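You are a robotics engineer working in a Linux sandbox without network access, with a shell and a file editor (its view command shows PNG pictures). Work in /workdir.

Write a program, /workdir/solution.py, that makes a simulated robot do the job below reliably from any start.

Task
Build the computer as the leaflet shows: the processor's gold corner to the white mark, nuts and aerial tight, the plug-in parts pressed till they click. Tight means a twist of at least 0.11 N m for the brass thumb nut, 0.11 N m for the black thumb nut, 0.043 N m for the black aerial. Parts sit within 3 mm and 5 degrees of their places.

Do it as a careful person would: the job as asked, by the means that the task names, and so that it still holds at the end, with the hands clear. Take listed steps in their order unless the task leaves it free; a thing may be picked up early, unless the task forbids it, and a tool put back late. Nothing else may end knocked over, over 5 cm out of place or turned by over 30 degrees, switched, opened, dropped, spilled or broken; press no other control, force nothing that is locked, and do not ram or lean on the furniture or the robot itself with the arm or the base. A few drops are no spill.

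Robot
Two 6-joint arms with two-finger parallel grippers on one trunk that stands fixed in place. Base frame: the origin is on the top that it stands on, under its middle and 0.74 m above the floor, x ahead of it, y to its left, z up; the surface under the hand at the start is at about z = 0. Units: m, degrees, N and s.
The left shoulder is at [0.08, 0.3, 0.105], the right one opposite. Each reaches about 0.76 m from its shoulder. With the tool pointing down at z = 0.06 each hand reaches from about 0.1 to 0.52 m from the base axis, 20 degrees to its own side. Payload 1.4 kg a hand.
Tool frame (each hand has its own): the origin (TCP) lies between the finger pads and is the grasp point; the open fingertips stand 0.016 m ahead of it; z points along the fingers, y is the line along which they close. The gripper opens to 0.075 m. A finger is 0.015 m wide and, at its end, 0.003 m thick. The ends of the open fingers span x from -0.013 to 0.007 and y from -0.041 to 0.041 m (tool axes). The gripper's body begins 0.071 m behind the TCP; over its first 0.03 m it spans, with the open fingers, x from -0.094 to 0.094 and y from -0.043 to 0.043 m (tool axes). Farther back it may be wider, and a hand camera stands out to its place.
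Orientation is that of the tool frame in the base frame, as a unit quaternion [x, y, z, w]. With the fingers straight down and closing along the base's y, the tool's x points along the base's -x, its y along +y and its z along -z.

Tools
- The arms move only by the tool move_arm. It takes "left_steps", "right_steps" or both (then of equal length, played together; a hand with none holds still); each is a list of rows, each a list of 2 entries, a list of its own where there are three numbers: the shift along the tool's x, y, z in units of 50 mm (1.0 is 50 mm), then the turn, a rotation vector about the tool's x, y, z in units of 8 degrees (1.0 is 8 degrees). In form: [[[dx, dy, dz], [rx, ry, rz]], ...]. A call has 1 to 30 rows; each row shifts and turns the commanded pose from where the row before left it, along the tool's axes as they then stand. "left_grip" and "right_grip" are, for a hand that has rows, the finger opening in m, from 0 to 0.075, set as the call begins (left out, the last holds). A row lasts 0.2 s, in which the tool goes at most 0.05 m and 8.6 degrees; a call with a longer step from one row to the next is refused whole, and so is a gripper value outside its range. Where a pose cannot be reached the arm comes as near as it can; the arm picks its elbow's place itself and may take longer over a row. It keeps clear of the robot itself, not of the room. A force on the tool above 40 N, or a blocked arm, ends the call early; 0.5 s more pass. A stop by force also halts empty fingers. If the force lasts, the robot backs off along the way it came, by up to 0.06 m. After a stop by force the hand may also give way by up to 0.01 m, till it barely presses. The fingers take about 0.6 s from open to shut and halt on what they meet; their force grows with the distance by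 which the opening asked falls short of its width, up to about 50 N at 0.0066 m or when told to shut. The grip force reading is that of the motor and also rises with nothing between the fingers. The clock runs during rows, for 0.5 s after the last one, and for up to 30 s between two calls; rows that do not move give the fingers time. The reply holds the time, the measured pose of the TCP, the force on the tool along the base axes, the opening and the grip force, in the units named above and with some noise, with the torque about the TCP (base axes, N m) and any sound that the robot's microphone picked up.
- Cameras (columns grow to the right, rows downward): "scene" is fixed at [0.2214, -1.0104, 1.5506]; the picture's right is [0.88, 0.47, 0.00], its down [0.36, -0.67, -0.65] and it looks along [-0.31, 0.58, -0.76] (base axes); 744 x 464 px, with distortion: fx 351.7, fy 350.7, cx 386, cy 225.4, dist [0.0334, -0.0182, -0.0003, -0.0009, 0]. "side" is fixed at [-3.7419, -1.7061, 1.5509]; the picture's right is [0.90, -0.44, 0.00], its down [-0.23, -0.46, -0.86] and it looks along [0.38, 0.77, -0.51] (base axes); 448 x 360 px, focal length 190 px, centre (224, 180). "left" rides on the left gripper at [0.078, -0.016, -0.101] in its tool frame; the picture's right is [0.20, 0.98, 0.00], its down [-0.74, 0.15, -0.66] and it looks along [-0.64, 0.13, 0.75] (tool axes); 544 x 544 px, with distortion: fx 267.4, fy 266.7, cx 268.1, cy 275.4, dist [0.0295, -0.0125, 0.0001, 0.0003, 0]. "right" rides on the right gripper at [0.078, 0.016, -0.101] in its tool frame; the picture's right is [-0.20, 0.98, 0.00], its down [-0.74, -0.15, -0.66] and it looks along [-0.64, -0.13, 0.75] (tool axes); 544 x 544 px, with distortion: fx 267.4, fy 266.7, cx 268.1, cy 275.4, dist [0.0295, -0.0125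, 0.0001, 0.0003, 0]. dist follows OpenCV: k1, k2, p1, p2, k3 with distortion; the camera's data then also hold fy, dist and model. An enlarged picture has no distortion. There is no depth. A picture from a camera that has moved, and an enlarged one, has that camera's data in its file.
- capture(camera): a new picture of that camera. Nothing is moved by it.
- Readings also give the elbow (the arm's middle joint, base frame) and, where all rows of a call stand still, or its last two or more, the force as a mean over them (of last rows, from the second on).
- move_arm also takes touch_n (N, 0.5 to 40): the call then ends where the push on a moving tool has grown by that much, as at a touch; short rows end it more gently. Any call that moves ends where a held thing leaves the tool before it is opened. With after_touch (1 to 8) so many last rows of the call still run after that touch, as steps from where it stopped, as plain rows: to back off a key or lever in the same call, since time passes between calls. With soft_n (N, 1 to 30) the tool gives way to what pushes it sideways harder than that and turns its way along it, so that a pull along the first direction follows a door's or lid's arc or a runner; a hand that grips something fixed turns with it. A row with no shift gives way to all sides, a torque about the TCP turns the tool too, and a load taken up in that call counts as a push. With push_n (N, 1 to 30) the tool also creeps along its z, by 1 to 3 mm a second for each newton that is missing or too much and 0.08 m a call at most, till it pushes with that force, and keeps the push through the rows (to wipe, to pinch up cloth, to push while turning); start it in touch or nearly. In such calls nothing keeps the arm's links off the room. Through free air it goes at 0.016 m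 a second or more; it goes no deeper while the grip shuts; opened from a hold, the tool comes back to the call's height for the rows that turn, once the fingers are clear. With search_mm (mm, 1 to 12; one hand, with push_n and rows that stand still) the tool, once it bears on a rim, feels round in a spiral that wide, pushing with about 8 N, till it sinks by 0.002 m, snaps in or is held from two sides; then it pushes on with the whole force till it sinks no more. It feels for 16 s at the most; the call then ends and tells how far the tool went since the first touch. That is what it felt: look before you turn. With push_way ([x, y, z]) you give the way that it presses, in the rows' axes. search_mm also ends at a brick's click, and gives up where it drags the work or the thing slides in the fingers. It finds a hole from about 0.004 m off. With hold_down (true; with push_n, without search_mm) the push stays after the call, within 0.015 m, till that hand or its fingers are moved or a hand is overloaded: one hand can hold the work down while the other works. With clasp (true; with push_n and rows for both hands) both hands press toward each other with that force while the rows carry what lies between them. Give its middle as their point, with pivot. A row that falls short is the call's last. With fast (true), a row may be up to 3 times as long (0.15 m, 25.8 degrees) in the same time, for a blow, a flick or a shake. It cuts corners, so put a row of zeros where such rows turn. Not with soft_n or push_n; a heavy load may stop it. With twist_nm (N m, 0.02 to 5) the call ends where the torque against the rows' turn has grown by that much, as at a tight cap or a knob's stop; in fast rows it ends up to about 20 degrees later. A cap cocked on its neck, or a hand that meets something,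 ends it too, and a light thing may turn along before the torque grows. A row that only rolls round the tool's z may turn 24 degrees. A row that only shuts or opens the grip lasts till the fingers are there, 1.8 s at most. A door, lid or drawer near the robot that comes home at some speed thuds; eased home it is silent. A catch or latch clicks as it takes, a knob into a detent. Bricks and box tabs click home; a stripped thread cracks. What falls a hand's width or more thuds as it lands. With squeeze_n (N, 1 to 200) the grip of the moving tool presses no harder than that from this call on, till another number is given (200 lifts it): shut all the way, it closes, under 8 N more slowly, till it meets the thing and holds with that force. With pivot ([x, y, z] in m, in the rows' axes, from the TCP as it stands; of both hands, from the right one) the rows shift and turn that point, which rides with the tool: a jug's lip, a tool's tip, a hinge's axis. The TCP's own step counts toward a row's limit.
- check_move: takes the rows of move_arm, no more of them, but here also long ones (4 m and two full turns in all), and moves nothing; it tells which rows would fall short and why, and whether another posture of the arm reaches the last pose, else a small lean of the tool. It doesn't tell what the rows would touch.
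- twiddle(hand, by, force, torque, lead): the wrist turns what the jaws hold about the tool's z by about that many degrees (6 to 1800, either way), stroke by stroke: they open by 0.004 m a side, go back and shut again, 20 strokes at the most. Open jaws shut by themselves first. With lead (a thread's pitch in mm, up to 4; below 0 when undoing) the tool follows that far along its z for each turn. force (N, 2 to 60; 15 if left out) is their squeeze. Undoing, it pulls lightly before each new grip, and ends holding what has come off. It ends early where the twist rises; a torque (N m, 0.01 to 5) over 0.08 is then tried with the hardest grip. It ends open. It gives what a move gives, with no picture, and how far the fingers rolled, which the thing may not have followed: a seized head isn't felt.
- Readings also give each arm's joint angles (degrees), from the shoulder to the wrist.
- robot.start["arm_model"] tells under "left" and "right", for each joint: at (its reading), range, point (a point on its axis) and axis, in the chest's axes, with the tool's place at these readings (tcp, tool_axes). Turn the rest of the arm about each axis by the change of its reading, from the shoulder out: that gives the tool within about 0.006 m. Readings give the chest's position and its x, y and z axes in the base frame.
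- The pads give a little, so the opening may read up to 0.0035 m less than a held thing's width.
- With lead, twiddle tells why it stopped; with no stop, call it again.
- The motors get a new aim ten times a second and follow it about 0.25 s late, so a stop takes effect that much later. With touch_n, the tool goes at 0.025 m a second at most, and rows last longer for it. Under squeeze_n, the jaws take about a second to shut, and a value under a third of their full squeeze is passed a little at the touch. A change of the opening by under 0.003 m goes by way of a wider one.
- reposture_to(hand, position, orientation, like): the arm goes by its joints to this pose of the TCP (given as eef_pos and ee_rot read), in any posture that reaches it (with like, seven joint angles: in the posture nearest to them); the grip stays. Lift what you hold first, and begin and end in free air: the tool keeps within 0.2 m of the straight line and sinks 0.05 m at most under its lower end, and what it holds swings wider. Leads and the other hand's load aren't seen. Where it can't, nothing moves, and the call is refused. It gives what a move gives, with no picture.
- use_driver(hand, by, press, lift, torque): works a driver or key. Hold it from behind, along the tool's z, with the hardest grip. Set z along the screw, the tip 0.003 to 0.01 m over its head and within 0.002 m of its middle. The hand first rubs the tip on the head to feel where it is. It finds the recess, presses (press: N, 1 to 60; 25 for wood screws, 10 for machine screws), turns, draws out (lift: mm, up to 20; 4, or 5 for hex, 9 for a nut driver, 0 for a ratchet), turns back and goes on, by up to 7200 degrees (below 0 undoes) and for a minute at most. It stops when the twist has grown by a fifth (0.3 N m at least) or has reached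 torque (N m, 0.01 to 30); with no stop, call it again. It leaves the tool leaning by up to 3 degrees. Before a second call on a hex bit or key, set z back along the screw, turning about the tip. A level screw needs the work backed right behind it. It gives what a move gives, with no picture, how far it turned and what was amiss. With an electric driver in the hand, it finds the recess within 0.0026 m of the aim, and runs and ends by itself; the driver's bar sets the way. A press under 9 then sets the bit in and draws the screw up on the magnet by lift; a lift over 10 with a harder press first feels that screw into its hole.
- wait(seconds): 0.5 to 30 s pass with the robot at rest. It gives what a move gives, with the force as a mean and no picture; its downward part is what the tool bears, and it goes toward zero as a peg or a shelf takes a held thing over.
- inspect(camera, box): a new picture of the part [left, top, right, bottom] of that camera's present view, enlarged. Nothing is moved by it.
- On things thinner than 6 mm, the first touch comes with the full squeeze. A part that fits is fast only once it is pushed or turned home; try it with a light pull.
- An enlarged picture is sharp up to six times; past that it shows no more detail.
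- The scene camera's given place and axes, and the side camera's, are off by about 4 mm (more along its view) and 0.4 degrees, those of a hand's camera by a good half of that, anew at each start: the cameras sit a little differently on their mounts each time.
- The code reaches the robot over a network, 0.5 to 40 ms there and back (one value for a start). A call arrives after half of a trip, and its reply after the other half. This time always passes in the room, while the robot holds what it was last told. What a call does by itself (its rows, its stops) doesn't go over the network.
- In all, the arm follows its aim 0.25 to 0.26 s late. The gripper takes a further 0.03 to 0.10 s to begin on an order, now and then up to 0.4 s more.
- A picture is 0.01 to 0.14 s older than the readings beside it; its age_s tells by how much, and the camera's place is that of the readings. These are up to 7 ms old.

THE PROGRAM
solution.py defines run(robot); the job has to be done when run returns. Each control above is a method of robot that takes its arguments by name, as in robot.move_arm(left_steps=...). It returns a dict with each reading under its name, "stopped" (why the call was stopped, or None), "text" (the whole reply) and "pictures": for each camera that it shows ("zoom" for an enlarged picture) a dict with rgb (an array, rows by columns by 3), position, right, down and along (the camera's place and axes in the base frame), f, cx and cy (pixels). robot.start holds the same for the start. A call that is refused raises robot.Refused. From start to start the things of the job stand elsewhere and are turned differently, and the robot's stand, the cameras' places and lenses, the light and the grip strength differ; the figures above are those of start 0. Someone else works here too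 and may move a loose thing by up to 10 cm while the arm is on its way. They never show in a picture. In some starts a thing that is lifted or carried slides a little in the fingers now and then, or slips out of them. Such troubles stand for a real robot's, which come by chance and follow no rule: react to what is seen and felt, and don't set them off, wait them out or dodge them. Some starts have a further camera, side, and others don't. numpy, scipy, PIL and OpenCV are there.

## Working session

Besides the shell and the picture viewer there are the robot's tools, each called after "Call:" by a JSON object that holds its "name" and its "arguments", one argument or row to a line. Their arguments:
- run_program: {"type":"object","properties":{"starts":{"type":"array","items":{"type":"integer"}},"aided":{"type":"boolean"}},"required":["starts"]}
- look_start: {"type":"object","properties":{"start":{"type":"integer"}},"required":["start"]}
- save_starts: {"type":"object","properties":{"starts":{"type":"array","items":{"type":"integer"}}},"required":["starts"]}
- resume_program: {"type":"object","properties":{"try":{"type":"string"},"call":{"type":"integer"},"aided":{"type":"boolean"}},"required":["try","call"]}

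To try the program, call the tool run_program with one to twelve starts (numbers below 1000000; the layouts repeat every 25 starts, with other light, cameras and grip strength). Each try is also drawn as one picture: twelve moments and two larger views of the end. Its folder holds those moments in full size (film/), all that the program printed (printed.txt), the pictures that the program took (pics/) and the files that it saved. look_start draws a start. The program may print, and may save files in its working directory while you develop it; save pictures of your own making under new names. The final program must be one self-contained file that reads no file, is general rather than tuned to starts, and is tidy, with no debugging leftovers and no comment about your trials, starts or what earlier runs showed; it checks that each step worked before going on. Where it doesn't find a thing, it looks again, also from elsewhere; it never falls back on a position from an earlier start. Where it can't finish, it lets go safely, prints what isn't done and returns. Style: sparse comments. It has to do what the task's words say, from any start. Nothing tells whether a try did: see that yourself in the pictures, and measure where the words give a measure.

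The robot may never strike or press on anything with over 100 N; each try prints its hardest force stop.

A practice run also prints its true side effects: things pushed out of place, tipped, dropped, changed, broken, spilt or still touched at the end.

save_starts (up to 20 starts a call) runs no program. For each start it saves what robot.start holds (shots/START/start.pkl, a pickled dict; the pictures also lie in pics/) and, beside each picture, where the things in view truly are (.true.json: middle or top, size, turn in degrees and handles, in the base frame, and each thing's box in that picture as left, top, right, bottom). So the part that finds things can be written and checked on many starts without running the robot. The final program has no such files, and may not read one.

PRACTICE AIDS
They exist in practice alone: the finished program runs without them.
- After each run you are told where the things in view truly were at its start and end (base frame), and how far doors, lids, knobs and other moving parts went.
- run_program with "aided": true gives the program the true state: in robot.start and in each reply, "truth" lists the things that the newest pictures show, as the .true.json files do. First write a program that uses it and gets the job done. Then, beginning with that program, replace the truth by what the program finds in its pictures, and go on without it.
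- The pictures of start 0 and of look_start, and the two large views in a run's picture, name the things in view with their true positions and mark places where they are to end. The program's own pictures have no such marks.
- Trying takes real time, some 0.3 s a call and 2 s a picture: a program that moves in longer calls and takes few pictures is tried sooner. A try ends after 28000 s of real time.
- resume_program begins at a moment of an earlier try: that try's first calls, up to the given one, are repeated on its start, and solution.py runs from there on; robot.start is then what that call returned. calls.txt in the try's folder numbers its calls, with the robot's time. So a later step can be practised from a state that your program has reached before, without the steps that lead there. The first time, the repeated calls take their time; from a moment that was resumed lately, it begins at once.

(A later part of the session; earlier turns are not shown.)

```bash
cd /workdir && ls && wc -l src/* dev/* && cat src/a_geo.py src/b_shape.py
```

```text
dev
pics
py
runs
shots
solution.py
src
start0
tmp
    84 src/a_geo.py
   148 src/b_shape.py
   140 src/c_things.py
   234 src/d_vision.py
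   120 src/e_chain.py
   231 src/f_arm.py
   111 src/g_scene.py
   161 src/h_work.py
    74 src/i_screw.py
    73 src/j_job.py
     4 dev/_e.py
    30 dev/base0.py
   109 dev/base1.py
    25 dev/build.py
    12 dev/cover.py
    34 dev/errfit.py
    40 dev/errfit2.py
    50 dev/errfit3.py
    29 dev/g_board.py
    30 dev/g_finger.py
    26 dev/g_frame.py
    36 dev/g_parts.py
    33 dev/g_stand.py
    30 dev/kin0.py
     3 dev/lg
    81 dev/logger.py
    18 dev/mont.py
    17 dev/obs.py
     9 dev/t1.py
    18 dev/t2.py
    12 dev/t3.py
    11 dev/t4.py
    14 dev/t_choose.py
    20 dev/t_fit.py
    12 dev/t_survey.py
   235 dev/u.py
    81 dev/x_nut.py
  2395 total
"""Builds the spare PC of the leaflet with two arms, guided by the hand cameras."""
import cv2
import numpy as np
from scipy.spatial.transform import Rotation

MM = 0.001
DEG = np.pi / 180
UP = np.array([0.0, 0.0, 1.0])
DOWN = np.diag([-1.0, 1.0, -1.0])
PINCH = np.array([0.0, 0.0, 0.008])


# ---------------------------------------------------------------- poses

def rot(vector):
    return cv2.Rodrigues(np.asarray(vector, float))[0]


def rotvec(matrix):
    return Rotation.from_matrix(matrix[:3, :3]).as_rotvec()


def pose(position=(0, 0, 0), rotation=None):
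    result = np.eye(4)
    result[:3, 3] = position
    if rotation is not None:
        result[:3, :3] = rotation
    return result


def at(x=0.0, y=0.0, z=0.0, yaw=0.0):
    """A pose from millimetres and degrees."""
    return pose(np.array([x, y, z]) * MM, rot(UP * yaw * DEG))


def raised(t, height):
    return at(z=height) @ t


def hand_pose(x, y, z, yaw, lean=0.0):
    """The tool with the middle of its fingertips at x, y, z, leaning its camera's side down."""
    return at(x, y, z, yaw) @ pose(rotation=rot([0, -lean * DEG, 0]) @ DOWN) @ pose(-PINCH)


def inv(t):
    return pose(-t[:3, :3].T @ t[:3, 3], t[:3, :3].T)


def apply(t, points):
    return np.asarray(points) @ t[:3, :3].T + t[:3, 3]


def nudged(t, twist):
    """The pose t, shifted and turned in its own axes."""
    return t @ pose(twist[:3], rot(twist[3:]))


def twist_between(a, b):
    step = inv(a) @ b
    return np.r_[step[:3, 3], rotvec(step)]


def yaw_of(t):
    return np.arctan2(-t[0, 1], t[1, 1]) / DEG


def wrap(angle, period=360.0):
    return (angle + period / 2) % period - period / 2


def unit(v):
    return v / np.maximum(np.linalg.norm(v, axis=-1, keepdims=True), 1e-12)


def spread(x, y, z, roll, pitch, yaw):
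    """The information matrix of a pose known to so many millimetres and degrees."""
    return np.diag(np.r_[np.array([x, y, z]) * MM, np.array([roll, pitch, yaw]) * DEG] ** -2.0)


def about(centre, place, info):
    """An information matrix that is given in the pose centre's axes, for a thing at place."""
    turn, shift = (inv(centre) @ place)[:3, :3], (inv(centre) @ place)[:3, 3]
    carried = np.block([[turn, np.cross(shift, turn.T).T], [np.zeros((3, 3)), turn]])
    return carried.T @ info @ carried


# ---------------------------------------------------------------- shapes

class Shape:
    """Edges and solids of a rigid thing, given in millimetres in its own frame."""

    def __init__(self, spacing=2.0):
        self.spacing = spacing
        self.points = np.zeros((0, 3))
        self.tangents = np.zeros((0, 3))
        self.radii = np.zeros(0)
        self.boxes = []
        self.rods = []
        self.paint = []

    def add(self, points, tangents, radii=0.0):
        self.points = np.vstack([self.points, points * MM])
        self.tangents = np.vstack([self.tangents, np.broadcast_to(unit(tangents), points.shape)])
        self.radii = np.r_[self.radii, np.broadcast_to(radii, len(points)) * MM]
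        return self

    def fractions(self, length):
        count = max(2, int(length / self.spacing + 0.37))
        return (np.arange(count) + 0.5) / count

    def line(self, a, b):
        a, b = np.array(a, float), np.array(b, float)
        return self.add(a + np.outer(self.fractions(np.linalg.norm(b - a)), b - a), b - a)

    def loop(self, corners):
        for a, b in zip(corners, corners[1:] + corners[:1]):
            self.line(a, b)
        return self

    def rect(self, x, y, dx, dy, z):
        return self.loop([(x + i * dx / 2, y + j * dy / 2, z) for i, j in ((-1, -1), (1, -1), (1, 1), (-1, 1))])

    def circle(self, x, y, radius, z):
        angle = 2 * np.pi * self.fractions(max(2 * np.pi * radius, 12 * self.spacing))
        c, s = np.cos(angle), np.sin(angle)
        return self.add(np.c_[x + radius * c, y + radius * s, z + 0 * c], np.c_[-s, c, 0 * c])

    def solid(self, x, y, dx, dy, z0, z1):
        self.boxes.append(np.array([[x - dx / 2, y - dy / 2, z0], [x + dx / 2, y + dy / 2, z1]]) * MM)
        return self

    def cage(self, x, y, dx, dy, z0, z1):
        self.rect(x, y, dx, dy, z0).rect(x, y, dx, dy, z1)
        if z1 - z0 > 3:
            for cx in (x - dx / 2, x + dx / 2):
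                for cy in (y - dy / 2, y + dy / 2):
                    self.line((cx, cy, z0), (cx, cy, z1))
        return self

    def box(self, *extent):
        return self.cage(*extent).solid(*extent)

    def well(self, x, y, dx, dy, wall, z0, z1):
        """Four walls round an opening of dx by dy."""
        self.cage(x, y, dx + 2 * wall, dy + 2 * wall, z0, z1).rect(x, y, dx, dy, z1)
        for side in (-0.5, 0.5):
            self.solid(x + side * (dx + wall), y, wall, dy + 2 * wall, z0, z1)
            self.solid(x, y + side * (dy + wall), dx + 2 * wall, wall, z0, z1)
        return self

    def flanks(self, x, y, r0, r1, z0, z1):
        part = self.fractions(z1 - z0)
        for side in (-1, 1):
            self.add(np.c_[x + 0 * part, y + 0 * part, z0 + (z1 - z0) * part], UP, side * (r0 + (r1 - r0) * part))
        self.rods.append(np.array([x, y, min(r0, r1), z0, z1]) * MM)
        return self

    def rod(self, x, y, radius, z0, z1):
        return self.flanks(x, y, radius, radius, z0, z1).circle(x, y, radius, z0).circle(x, y, radius, z1)

    def painted(self, colour, x, y, dx, dy, z):
        """A level patch that is warm in colour (yellow to red), plain or dark."""
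        grid = np.mgrid[-0.5:0.5:5j, -0.5:0.5:5j].reshape(2, -1).T * (dx, dy) + (x, y)
        self.paint.append((colour, np.c_[grid, np.full(len(grid), z)] * MM))
        return self

    def edges(self, eye):
        """Edge points as seen from eye, where the flanks of round things are outlines."""
        flat = (eye - self.points) * [1, 1, 0]
        toward = unit(flat)
        sine = np.clip(self.radii / np.maximum(np.linalg.norm(flat, axis=1), 1e-9), -1, 1)[:, None]
        return self.points + self.radii[:, None] * (toward * sine + np.cross(UP, toward) * np.sqrt(1 - sine ** 2))

    def hides(self, eye, points, margin):
        """Which points lie behind the solids, these being grown by margin."""
        ray = points - eye
        ray[np.abs(ray) < 1e-9] = 1e-9
        hidden = np.zeros(len(points), bool)
        for low, high in self.boxes:
            a, b = (low - margin - eye) / ray, (high + margin - eye) / ray
            hidden |= np.minimum(a, b).max(1).clip(0) < np.minimum(np.maximum(a, b).min(1), 1)
        length = (ray[:, :2] ** 2).sum(1)
        for x, y, radius, z0, z1 in self.rods:
            start = eye[:2] - (x, y)
            middle = -(ray[:, :2] @ start) / length
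            half = np.sqrt(np.maximum(middle ** 2 - (start @ start - (radius + margin) ** 2) / length, 0))
            a, b = (z0 - margin - eye[2]) / ray[:, 2], (z1 + margin - eye[2]) / ray[:, 2]
            hidden |= np.maximum(middle - half, np.minimum(a, b)).clip(0) < np.minimum(middle + half, np.maximum(a, b)).clip(None, 1)
        return hidden

    def distance(self, points):
        """How far the nearest of the points is from the solids."""
        nearest = 1.0
        for low, high in self.boxes:
            nearest = min(nearest, gap(np.maximum(low - points, points - high)))
        for x, y, radius, z0, z1 in self.rods:
            aside = np.hypot(points[:, 0] - x, points[:, 1] - y) - radius
            nearest = min(nearest, gap(np.c_[aside, np.maximum(z0 - points[:, 2], points[:, 2] - z1)]))
        return nearest


def gap(outside):
    return float((np.linalg.norm(outside.clip(0), axis=1) + outside.max(1).clip(None, 0)).min())


class Thing:
    """A rigid thing that rests on its base: another thing, a hand, or with None the table."""

    def __init__(self, name, shape, height=0.0, weight=0.0, base=None, local=None):
        self.name, self.shape, self.height, self.weight = name, shape, height, weight
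        self.base, self.local = base, local

    @property
    def place(self):
        if self.base is None:
            return self.local
        return None if self.base.place is None else self.base.place @ self.local

    def put(self, place, base=None):
        self.base, self.local = base, place if base is None else inv(base.place) @ place


def clearance(points, things):
    """The gap in millimetres between the points and the things, up to 30."""
    nearest = 30 * MM
    for thing in things:
        local = apply(inv(thing.place), points)
        low, high = thing.shape.points.min(0), thing.shape.points.max(0)
        local = local[np.all((local > low - nearest) & (local < high + nearest), axis=1)]
        if len(local):
            nearest = min(nearest, max(thing.shape.distance(local), 0))
    return nearest / MM
```

```bash
cd /workdir && cat src/c_things.py src/e_chain.py
```

```text
# ---------------------------------------------------------------- the things

def finger_shape(opening):
    """The outline of the fingers as their own camera sees it, in the tool frame."""
    shape = Shape(1.5)
    for side in (-1, 1):
        for chain in (((6.8, 2.67, 15.25), (7.33, 7.32, -13), (8.4, 19.44, -45)),
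                      ((6.8, 0.25, 15.25), (-5.96, 0.25, 14.9), (-26.74, 0.25, -13), (-43.1, 1.73, -30))):
            corners = [(x, side * (opening / MM / 2 + y), z) for x, y, z in chain]
            for a, b in zip(corners, corners[1:]):
                shape.line(a, b)
    return shape


def finger_blocks(opening):
    """Convex pieces of both fingers, each as its eight corners in the tool frame."""
    sections = ((15.5, -6, 7, 2.8), (-13, -27, 7.5, 7.5), (-45, -58, 9, 20), (-70, -82, 10, 30))
    rings = [[np.array([(x, side * (opening / MM / 2 + y), z) for x in (back, front) for y in (0, thick)]) * MM
              for z, back, front, thick in sections] for side in (-1, 1)]
    return [np.vstack(pair) for ring in rings for pair in zip(ring, ring[1:])]


def hand_points(opening):
    """Points all over the hand and its camera, in the tool frame."""
    def fill(corners, counts):
        weights = [np.c_[1 - part, part] for part in map(lambda n: np.linspace(0, 1, n), counts)]
        return np.einsum("ai,bj,ck,ijkd->abcd", *weights, corners.reshape(2, 2, 2, 3)).reshape(-1, 3)

    points = [fill(block, (10, 7, 2)) for block in finger_blocks(opening)]
    for xs, ys, zs in (((-45, 12), (-45, 45), (-71, -100)), ((-90, -45), (-30, 30), (-71, -130)),
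                       ((72, 100), (-30, 30), (-97, -125))):
        points.append(fill(np.array([(x, y, z) for x in xs for y in ys for z in zs]) * MM, (7, 9, 3)))
    return np.vstack(points)


BOARD_HOLES = ((-77, 77), (77, -77), (77, 77), (-60, -77))


def fixture_shape():
    """The robot's own pole and shoulders."""
    return Shape(20).rod(0, 0, 52, 0, 500).rod(60, 300, 42, 0, 150).rod(60, -300, 42, 0, 150)


def frame_shape():
    shape = Shape(3).rect(0, 0, 200, 300, 0).solid(0, 0, 199, 299, -6, -0.3).painted("plain", 0, 50, 100, 100, 0)
    for x in (-80, -42):
        shape.well(x, -98, 13.3, 73.8, 1.45, 0, 23.3)
    shape.cage(42, -98, 100.6, 60.6, 0, 10.5)
    for side in (-1, 1):
        shape.solid(42 + side * 49.3, -98, 2, 60.6, 0, 10.5).solid(42, -98 + side * 29.3, 100.6, 2, 0, 10.5)
    shape.spacing = 1.5
    for (x, y), top in zip(BOARD_HOLES, (25, 25, 16, 16)):
        shape.rod(x, y + 55, 4.3, 0, 9.5).flanks(x, y + 55, 1.9, 1.9, 9.5, top)
    return shape


def board_shape():
    shape = Shape(2.5).rect(0, 0, 170, 170, 0).solid(0, 0, 170, 170, -1.6, 0)
    for x, y in BOARD_HOLES:
        shape.circle(x, y, 2.75, 0)
    for x, y, dx, dy in ((-40, 71, 12, 12), (-18, 71, 14, 8), (-50, -12, 10, 10), (30, -12, 16, 8), (0, -73, 40, 8)):
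        shape.rect(x, y, dx + 0.5, dy + 0.5, 0.6)
    shape.loop([(-34.2, 62.2, 0), (-19.7, 62.2, 0), (-34.2, 47.7, 0)])
    shape.box(0, 28, 43.8, 43.8, 0, 5.3).rect(0, 28, 32.3, 32.3, 5.4).painted("warm", 0, 28, 26, 26, 5.4)
    for x in (-43, 43):
        shape.rod(x, 28, 3.4, 0, 37).flanks(x, 28, 1.9, 1.9, 37, 52)
    for y in (-30, -55):
        shape.box(3.2, y, 138, 8.4, 0, 6)
    shape.box(-76, 8, 8.35, 46.8, 0, 9.15).box(72, 16, 23.7, 61.4, 0, 23.5).box(72, 30, 11.2, 18.7, 23.5, 32.8)
    for k in range(5):
        shape.circle(4 + 9 * k, 74, 2.73, 7.5)
    return shape.flanks(72, -2, 2.75, 2.75, 27, 33)


def processor_shape():
    shape = Shape(1.2).rect(0, 0, 38, 38, 0.9).solid(0, 0, 38, 38, 0, 0.9).rect(0, 0, 35.2, 35.2, 4).solid(0, 0, 35.2, 35.2, 0, 4)
    shape.line((-2.4, 17.6, 4), (-17.6, 2.4, 4))
    return shape.painted("warm", -13.5, 13.5, 5, 5, 4).painted("plain", 5, -5, 20, 20, 4)


def sink_shape():
    shape = Shape(1.5).box(0, 0, 56, 56, 0, 30).painted("plain", 0, 0, 50, 50, 30)
    for x in (-1, 1):
        shape.rect(x * 40.5, 0, 24.8, 21.3, 30).solid(x * 40.5, 0, 24.8, 21.3, 28, 30).circle(x * 43, 0, 2.95, 30)
        for y in (-1, 1):
            shape.flanks(x * 23.5, y * 23.5, 1.7, 1.7, 32, 38)
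    return shape


def fan_shape():
    shape = Shape(1.5).box(0, 0, 55.7, 55.7, 0, 15).circle(0, 0, 26, 15).circle(0, 0, 10.4, 15)
    for x in (-23.4, 23.4):
        shape.circle(x, -23.4, 2.2, 15).circle(x, 23.4, 2.2, 15)
    return shape.painted("plain", 0, 0, 50, 50, 15)


def supply_shape():
    shape = Shape(2).box(0, 0, 94.5, 54.5, 0, 45).rect(-26, 0, 29, 42.5, 45)
    return shape.circle(20.1, 0, 21.15, 45).circle(20.1, 0, 21.75, 45).painted("warm", -26, 0, 22, 34, 45).painted("plain", 20, 0, 40, 40, 45)


def nut_shape(colour):
    shape = Shape(0.8).rod(0, 0, 10.6, 5, 15).circle(0, 0, 2.3, 15)
    return shape.painted(colour, 0, 0, 12, 12, 15)


def stand_shape():
    shape = Shape(2.5).rect(0, 0, 170, 170, 8).solid(0, 0, 170, 170, 0, 8).painted("warm", -79, 0, 5, 156, 8)
    for y in (66, 30):
        shape.well(0, y, 135, 8.5, 3.56, 8, 26.4)
    for x in (24, 66):
        shape.well(x, -38, 11.6, 72.1, 3.56, 8, 24.4)
    return shape.well(-64, -12, 6.6, 13.9, 3.56, 8, 16.5).well(-16, -38, 3, 42, 3.56, 8, 16.6)


def memory_shape():
    return Shape(1.5).box(0, 0, 128, 6.2, 6, 34).box(0, 0, 133.3, 1.4, 0, 31)


def disk_shape():
    shape = Shape(2).box(0, 0, 9.65, 70, 0, 100).line((-4.83, -27, 71.4), (-4.83, 27, 71.4))
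    return shape.loop([(-4.83, -27, 41.4), (-4.83, 27, 41.4), (-4.83, 27, 91.4), (-4.83, -27, 91.4)])


def card_shape():
    shape = Shape(2).box(0, 0, 1.6, 92, 10, 62).box(-4.85, 0, 8.1, 34, 28, 60)
    return shape.box(-7.25, 38, 12.9, 20, 22, 38).box(-7.25, 38, 12.9, 20, 42, 58)


def stick_shape():
    return Shape(1).box(0, 0, 7.6, 17, 12.2, 51.7).box(0, 0, 4.5, 12, 0, 12.2)


def aerial_shape():
    shape = Shape(1.5).rod(0, 0, 7.2, 0, 18)
    for k in range(4):
        shape.flanks(0, 0, 6.6 - 0.71 * k, 5.89 - 0.71 * k, 18 + 19.25 * k, 37.25 + 19.25 * k)
    return shape


# ---------------------------------------------------------------- kinematics

MOVING_JOINTS = [0, 1, 3, 4, 5, 6]
STIFFNESS = np.array([80.0, 80.0, 80.0, 10.0, 10.0, 10.0])


class Chain:
    """One arm's joints, as the robot describes them."""

    def __init__(self, model, chest):
        self.home = np.array(model["at"])[MOVING_JOINTS] * DEG
        self.limits = np.array(model["range"])[MOVING_JOINTS] * DEG
        self.points = np.array(model["point"])[MOVING_JOINTS] + chest
        self.axes = unit(np.array(model["axis"])[MOVING_JOINTS])
        self.tool = pose(np.array(model["tcp"]) + chest, Rotation.from_matrix(np.array(model["tool_axes"]).T).as_matrix())

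    def links(self, joints):
        """The tool's pose, and each joint's axis and point."""
        moved, axes, points = np.eye(4), [], []
        for axis, point, angle in zip(self.axes, self.points, joints - self.home):
            axes.append(moved[:3, :3] @ axis)
            points.append(apply(moved, point))
            turn = rot(axis * angle)
            moved = moved @ pose(point - turn @ point, turn)
        return moved @ self.tool, np.array(axes), np.array(points)

    def forward(self, joints):
        return self.links(joints)[0]

    def jacobian(self, joints):
        tool, axes, points = self.links(joints)
        return np.vstack([np.cross(axes, tool[:3, 3] - points).T, axes.T])

    def inverse(self, target, seed=None):
        joints = self.home.copy() if seed is None else seed.copy()
        for _ in range(30):
            tool, axes, points = self.links(joints)
            error = np.r_[target[:3, 3] - tool[:3, 3], cv2.Rodrigues(target[:3, :3] @ tool[:3, :3].T)[0].ravel()]
            if np.abs(error).max() < 2e-5:
                return wrap(joints, 2 * np.pi)
            jacobian = np.vstack([np.cross(axes, tool[:3, 3] - points).T, axes.T])
            step = jacobian.T @ np.linalg.solve(jacobian @ jacobian.T + 1e-6 * np.eye(6), error)
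            joints = joints + step * min(1, 0.3 / np.abs(step).max())
        return None

    def margin(self, joints):
        """Degrees to the nearest joint limit or to a stretched elbow."""
        return min((joints - self.limits[:, 0]).min(), (self.limits[:, 1] - joints).min(), (joints[2] - 26 * DEG) / 2) / DEG


class Calibration:
    """Learns from sights of still things how the true tool pose differs from the motors' readings."""

    DOUBT = np.r_[np.array([0.5, 0.5, 0.5, 1.8, 1.8, 1.8, 0.3, 0.3, 0.1, 0.2, 0.2]) * DEG, np.full(3, 1.5 * MM)]
    SAG = np.r_[np.array([0, 0.4, 0.3, -0.6, 0, 0, 0, -1.0, 0, 0, 0]) * DEG, np.zeros(3)]
    PLAY = np.linalg.inv(spread(0.5, 0.5, 0.5, 0.17, 0.17, 0.17))

    def __init__(self, chain):
        self.chain = chain
        self.errors = self.SAG.copy()
        self.base = self.base_for(self.errors)
        self.marks = {}
        self.sights = []

    def base_for(self, errors):
        tilt = rot(errors[6:9])
        at_home = self.chain.forward(self.chain.home + errors[:6])[:3, 3]
        return pose(self.chain.tool[:3, 3] - tilt @ at_home + errors[11:], tilt)

    def flange(self):
        return pose(rotation=rot([*self.errors[9:11], 0]))

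    def tool(self, joints):
        return self.base @ self.chain.forward(joints + self.errors[:6]) @ self.flange()

    def joints(self, tool, seed=None):
        found = self.chain.inverse(inv(self.base) @ tool @ inv(self.flange()), seed)
        return None if found is None else found - self.errors[:6]

    def add(self, name, place, prior, joints, seen, info):
        """Takes in that the thing near place was seen at this pose in the tool frame."""
        self.marks.setdefault(name, [place, place, prior])
        self.sights.append((name, joints, seen, np.linalg.inv(info + spread(20, 20, 20, 5, 5, 5))))
        for _ in range(2):
            self.improve()

    def improve(self):
        count, names = len(self.errors), list(self.marks)
        normal, pull = np.zeros((count + 6 * len(names),) * 2), np.zeros(count + 6 * len(names))
        normal[:count, :count] = np.diag(self.DOUBT ** -2)
        pull[:count] = (self.SAG - self.errors) / self.DOUBT ** 2
        spans = {name: slice(count + 6 * k, count + 6 * k + 6) for k, name in enumerate(names)}
        for name, (place, anchor, prior) in self.marks.items():
            normal[spans[name], spans[name]] = prior
            pull[spans[name]] = prior @ twist_between(place, anchor)
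        at_home = self.chain.jacobian(self.chain.home)[:3]
        for name, joints, seen, doubt in self.sights:
            place, tool = self.marks[name][0], self.tool(joints)
            measured = place @ inv(seen)
            miss = np.r_[measured[:3, 3] - tool[:3, 3], rotvec(measured[:3, :3] @ tool[:3, :3].T)]
            carried = np.block([[place[:3, :3], np.cross(place[:3, :3].T, tool[:3, 3] - place[:3, 3]).T],
                                [np.zeros((3, 3)), place[:3, :3]]])
            slope = np.zeros((6, len(pull)))
            slope[:, :6] = self.chain.jacobian(joints)
            slope[:3, :6] -= at_home
            slope[:, 6:9] = np.vstack([np.cross(np.eye(3), tool[:3, 3] - self.chain.tool[:3, 3]).T, np.eye(3)])
            slope[3:, 9:11] = tool[:3, :2]
            slope[:3, 11:count] = np.eye(3)
            slope[:, spans[name]] = -carried
            weight = np.linalg.inv(carried @ doubt @ carried.T + self.PLAY)
            weight /= 1 + miss @ weight @ miss / 100
            normal += slope.T @ weight @ slope
            pull += slope.T @ weight @ miss
        step = np.linalg.solve(normal, pull)
        self.errors = self.errors + step[:count]
        self.base = self.base_for(self.errors)
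        for name, mark in self.marks.items():
            mark[0] = nudged(mark[0], step[spans[name]])
```

```bash
cd /workdir && cat src/d_vision.py
```

```text
# ---------------------------------------------------------------- vision

NOISE = 1.5
SCATTER = np.vstack([np.zeros(6), np.random.default_rng(0).normal(size=(199, 6))])


class View:
    """One picture, freed of distortion, with the camera's pose."""

    def __init__(self, picture, camera):
        self.camera, self.arm, self.joints = camera, None, None
        self.focal = np.array([picture["f"], picture.get("fy", picture["f"])], float)
        self.centre = np.array([picture["cx"], picture["cy"]], float)
        self.rgb = np.ascontiguousarray(picture["rgb"])
        if "dist" in picture:
            matrix = np.array([[self.focal[0], 0, self.centre[0]], [0, self.focal[1], self.centre[1]], [0, 0, 1]])
            maps = cv2.initUndistortRectifyMap(matrix, np.asarray(picture["dist"], float), None, matrix,
                                               self.rgb.shape[1::-1], cv2.CV_32FC1)
            self.rgb = cv2.remap(self.rgb, *maps, cv2.INTER_CUBIC, borderMode=cv2.BORDER_REPLICATE)
        self.image = cv2.GaussianBlur(self.rgb.astype(np.float32), (0, 0), 0.7)
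        self.clear = np.zeros(self.rgb.shape[:2], np.uint8)
        self.clear[4:-4, 4:-4] = 1

    def mask_hand(self, mount, opening):
        hand = np.zeros_like(self.clear)
        for block in finger_blocks(opening):
            cv2.fillConvexPoly(hand, cv2.convexHull(self.pixels(apply(inv(mount), block)).astype(np.int32)), 1)
        hand[max(0, int(self.centre[1] + 0.36 * self.focal[1])):] = 1
        size = 2 * int(3 + self.focal[0] / 200) + 1
        self.clear[cv2.dilate(hand, cv2.getStructuringElement(cv2.MORPH_ELLIPSE, (size, size))) > 0] = 0

    def pixels(self, local):
        return local[..., :2] / np.maximum(local[..., 2:], 0.005) * self.focal + self.centre

    def project(self, points):
        return self.pixels(apply(inv(self.camera), points))

    def shows(self, pixels):
        x = np.clip(pixels[..., 0], 0, self.clear.shape[1] - 1).astype(int)
        y = np.clip(pixels[..., 1], 0, self.clear.shape[0] - 1).astype(int)
        return self.clear[y, x] > 0

    def on_level(self, pixels, height):
        """Where the pixels' rays meet a level plane."""
        pixels = np.atleast_2d(pixels)
        rays = np.c_[(pixels - self.centre) / self.focal, np.ones(len(pixels))] @ self.camera[:3, :3].T
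        return self.camera[:3, 3] + rays * (height - self.camera[2, 3]) / np.minimum(rays[:, 2:], -1e-3)

    def outline(self, shape, place, others=()):
        """The shape's edge points that are in sight, with their tangents, in its own frame."""
        eye = (inv(place) @ self.camera)[:3, 3]
        points = shape.edges(eye)
        keep = np.flatnonzero(self.shows(self.project(apply(place, points))))
        keep = keep[~shape.hides(eye, points[keep], -0.04 * MM)]
        for other in others:
            into = inv(other.place) @ place
            keep = keep[~other.shape.hides(apply(into, eye), apply(into, points[keep]), 0.4 * MM)]
        return points[keep], shape.tangents[keep]

    def detail(self, shape, place, others):
        """How wholly and how steeply the view shows a thing, from 0 to 1."""
        eye = (inv(place) @ self.camera)[:3, 3]
        facing = np.sum(~shape.hides(eye, shape.edges(eye), -0.04 * MM))
        return (len(self.outline(shape, place, others)[0]) / max(facing, 1)) ** 2 * unit(eye)[2]

    def normals(self, place, points, tangents):
        pixels = self.project(apply(place, points))
        along = unit(self.project(apply(place, points + tangents * 1e-4)) - pixels)
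        return pixels, along[:, ::-1] * [-1, 1]

    def steps(self, pixels, normals, reach, count=6):
        """The strongest steps in colour along each normal: their offsets and weights."""
        offsets = np.arange(-reach - 2, reach + 3)
        grid = pixels[:, None] + offsets[:, None] * normals[:, None]
        along = (normals[:, ::-1] * [-1, 1])[:, None]
        profile = sum(cv2.remap(self.image, (grid + k * along).astype(np.float32), None, cv2.INTER_LINEAR,
                                borderMode=cv2.BORDER_REPLICATE) for k in (-3, -1.5, 0, 1.5, 3)) / 5
        slope = np.linalg.norm(profile[:, 2:] - profile[:, :-2], axis=2)
        before, here, after = slope[:, :-2], slope[:, 1:-1], slope[:, 2:]
        contrast = here / (6 + 0.05 * profile[:, 2:-2].mean(2))
        weight = np.where((here > before) & (here >= after), np.clip(contrast - 0.6, 0, None), 0)
        weight = weight / (weight + 1) * here / (cv2.dilate(here, np.ones((1, 7))) + 1e-6)
        where = offsets[2:-2] + 0.5 * (before - after) / np.minimum(before + after - 2 * here, -1e-6)
        best = np.argsort(-weight, axis=1)[:, :count]
        weight = np.take_along_axis(weight, best, 1)
        return np.where(weight > 0, np.take_along_axis(where, best, 1), 0), weight

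    def jacobian(self, place, points, normals):
        """How the edge points move along their normals as the thing is nudged."""
        into = inv(self.camera) @ place
        local = apply(into, points)
        flat = normals * self.focal / local[:, 2:]
        pull = np.c_[flat, -(flat * local[:, :2]).sum(1) / local[:, 2]] @ into[:3, :3]
        return np.c_[pull, np.cross(points, pull)]


class Fit:
    """A fitted pose with its information matrix; share of the edge points were found, merit more than by chance."""

    def __init__(self, place, info=np.zeros((6, 6)), share=0.0, merit=0.0):
        self.place, self.info, self.share, self.merit, self.view = place, info, share, merit, None


def match(offsets, weights, moved, width):
    """Each edge point's likely offset among its candidates, and the trust in it."""
    likely = weights * np.exp(-0.5 * ((offsets - moved[..., None]) / width[:, None]).astype(np.float32).clip(-8, 8) ** 2)
    total = likely.sum(-1)
    return (likely * offsets).sum(-1) / (total + 1e-12), total / (total + 0.15)


def anneal(edges, prior, back, twists, shrinks):
    """Draws each of the twists toward the edges under ever narrower gates; returns them, the best first."""
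    offsets, weights, jacobian, span = edges
    for shrink in shrinks:
        aim, trust = match(offsets, weights, twists @ jacobian.T, np.maximum(span * shrink, 0.8))
        weighted = jacobian.T * trust[:, None] / NOISE ** 2
        twists = np.linalg.solve(weighted @ jacobian + prior, weighted @ aim[..., None] + (prior @ back)[:, None])[..., 0]
    cost = ((twists - back) @ prior * (twists - back)).sum(1)
    return twists[np.argsort(cost / 250 - trust.mean(1))]


def fit_edges(views, shape, place, prior, reach, others=(), anchor=None):
    """Moves a shape from place onto the edges in the views, looking up to reach (mm) aside."""
    anchor = place if anchor is None else anchor
    for scale in (1.0, 0.3, 0.0):
        parts = []
        for view in views:
            points, tangents = view.outline(shape, place, others)
            if len(points) > 3:
                pixels, normals = view.normals(place, points, tangents)
                depth = np.median(apply(inv(view.camera) @ place, points)[:, 2])
                span = float(np.clip(scale * reach * MM * view.focal[0] / depth, 2.5, 60))
                parts.append((*view.steps(pixels, normals, int(span) + 2), view.jacobian(place, points, normals),
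                              np.full(len(points), span)))
        if not parts:
            return Fit(place)
        edges = offsets, weights, jacobian, span = [np.concatenate(part) for part in zip(*parts)]
        back, twists = twist_between(place, anchor), np.zeros((1, 6))
        if scale:
            scaled = jacobian / span[:, None]
            twists = SCATTER[:int(200 * scale)] @ np.linalg.inv(np.linalg.cholesky(prior + 9 * scaled.T @ scaled / len(span)))
            some = [part[::1 + len(span) // 150] for part in edges]
            twists = anneal(some, prior, back, twists, (0.2, 0.15, 0.1))[:16]
        twist = anneal(edges, prior, back, twists, (0.1, 0.07, 0.05, 0.04, 0.03))[0]
        place = nudged(place, twist)
    trust = match(offsets, weights, jacobian @ twist + np.array([[0], [-3.2], [3.2]]), np.full(len(span), 0.8))[1]
    found = np.mean(trust > 0.4, axis=1)
    return Fit(place, (jacobian.T * trust[0]) @ jacobian / NOISE ** 2, found[0], found[0] - 0.4 * (found[1] + found[2]))


def is_warm(colours):
    return colours[..., 0] > 1.3 * colours[..., 2] + 4


def colour_share(view, shape, place):
    """How much of the shape's worst patch has the colour that it should."""
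    worst = 1.0
    for colour, points in shape.paint:
        pixels = view.project(apply(place, points))
        pixels = pixels[view.shows(pixels) & ~shape.hides((inv(place) @ view.camera)[:3, 3], points, -0.1 * MM)].astype(int)
        seen = view.image[pixels[:, 1], pixels[:, 0]]
        bright = is_warm(seen) | (seen[:, 0] > 215)
        if len(seen):
            worst = min(worst, {"warm": bright, "plain": ~is_warm(seen), "dark": ~bright}[colour].mean())
    return worst


def evidence(views, height, corner, cell, size):
    """Maps of a level plane: the strength of edges in eight directions, then the warm colour."""
    maps = np.zeros((9, *size), np.float32)
    for view in views:
        into, drop = inv(view.camera), view.camera[2, 3] - height
        plane = np.c_[into[:3, 1] * cell / 2, into[:3, 0] * cell / 2, apply(into, np.r_[corner - cell / 4, height])]
        warp = np.array([[view.focal[0], 0, view.centre[0]], [0, view.focal[1], view.centre[1]], [0, 0, 1]]) @ plane
        blurred = cv2.GaussianBlur(view.image, (0, 0), 0.2 * cell * view.focal[0] / max(drop, 0.05))
        flat = cv2.warpPerspective(np.dstack([blurred, view.clear.astype(np.float32)]), warp, (2 * size[1], 2 * size[0]),
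                                   flags=cv2.INTER_LINEAR | cv2.WARP_INVERSE_MAP)
        flat = cv2.resize(flat, size[::-1], interpolation=cv2.INTER_AREA)
        x, y = np.ogrid[:size[0], :size[1]]
        x, y = corner[0] + x * cell - view.camera[0, 3], corner[1] + y * cell - view.camera[1, 3]
        steep = (np.hypot(x, y) < 1.8 * drop) & (x * view.camera[0, 2] + y * view.camera[1, 2] > drop * view.camera[2, 2])
        usable = cv2.erode(((flat[..., 3] > 0.99) & steep).astype(np.uint8), None)
        dx, dy = (cv2.Sobel(flat[..., :3], -1, *order, scale=0.25) for order in ((0, 1), (1, 0)))
        xx, yy, xy = (dx * dx).sum(2), (dy * dy).sum(2), (dx * dy).sum(2)
        strength = usable * np.clip(np.sqrt(xx + yy) / (6 + 0.05 * flat[..., :3].mean(2)) - 0.5, 0, 1) / (xx + yy + 1e-6)
        for k in range(8):
            facing = (yy - xx) * np.cos(k * np.pi / 4) - 2 * xy * np.sin(k * np.pi / 4)
            maps[k] = np.maximum(maps[k], strength * (1.6 * facing - 0.5 * (xx + yy)))
        maps[8] = np.maximum(maps[8], usable * is_warm(flat))
    maps = np.array([cv2.dilate(layer, None) * 0.7 + layer * 0.3 for layer in maps.clip(0, 1)])
    maps[:8] -= 0.7 * cv2.blur(maps[:8].mean(0), (15, 15))
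    return maps


def candidates(views, shape, height, area, count, taken):
    """Upright poses in the area at which the shape agrees best with the views, and their grain in millimetres."""
    radius = np.linalg.norm(shape.points[:, :2], axis=1).max()
    cell = max(radius / 25, 1.2 * MM)
    keep = np.flatnonzero((np.abs(shape.tangents[:, 2]) < 0.1) & ~shape.hides(9 * UP, shape.points, -0.01 * MM))
    keep = keep[np.unique(np.round(shape.points[keep] / cell / 2.5), axis=0, return_index=True)[1]]
    warm = np.vstack([np.zeros((0, 3))] + [patch[::3] for colour, patch in shape.paint if colour == "warm"])
    points = np.vstack([shape.points[keep], warm])
    angles = np.arctan2(shape.tangents[keep, 1], shape.tangents[keep, 0]) / DEG
    levels = np.round(points[:, 2] / cell)
    common = sorted(set(levels), key=lambda level: -np.sum(levels == level))[:2]
    chosen = np.flatnonzero(np.isin(levels, common))
    chosen = chosen[np.linspace(0, len(chosen) - 1, min(len(chosen), 100)).astype(int)]
    rim = int(radius / cell) + 2
    corner, inner = area[0] - rim * cell, np.ceil((area[1] - area[0]) / cell).astype(int)
    maps = {level: evidence(views, height + points[levels == level, 2].mean(), corner, cell, tuple(inner + 2 * rim))
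            for level in common}
    free = np.ones(inner, np.float32)
    for thing in taken:
        cells = (apply(thing.place, thing.shape.points)[:, :2] - area[0]) / cell
        cv2.fillConvexPoly(free, cv2.convexHull(cells[:, ::-1].astype(np.int32)), 0)
    peaks = []
    for yaw in range(0, 360 if radius > 15 * MM else 1, 5):
        cells = np.round(points @ rot(UP * yaw * DEG).T / cell).astype(int) + rim
        ways = np.r_[np.round((angles + yaw) / 22.5) % 8, np.full(len(warm), 8)].astype(int)
        score = np.zeros(inner, np.float32)
        for (i, j, _), way, level in zip(cells[chosen], ways[chosen], levels[chosen]):
            score += maps[level][way, i:i + inner[0], j:j + inner[1]]
        score *= free
        for _ in range(count):
            i, j = np.unravel_index(score.argmax(), score.shape)
            peaks.append((score[i, j], area[0] + np.array([i, j]) * cell, yaw))
            score[max(i - 5, 0):i + 6, max(j - 5, 0):j + 6] = 0
    best = []
    for _, spot, yaw in sorted(peaks, key=lambda peak: -peak[0]):
        if len(best) < count and all(np.linalg.norm(spot - other) > 4 * cell or abs(wrap(yaw - angle)) > 20 for other, angle in best):
            best.append((spot, yaw))
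    return [at(*spot / MM, height / MM, yaw) for spot, yaw in best], cell / MM
```

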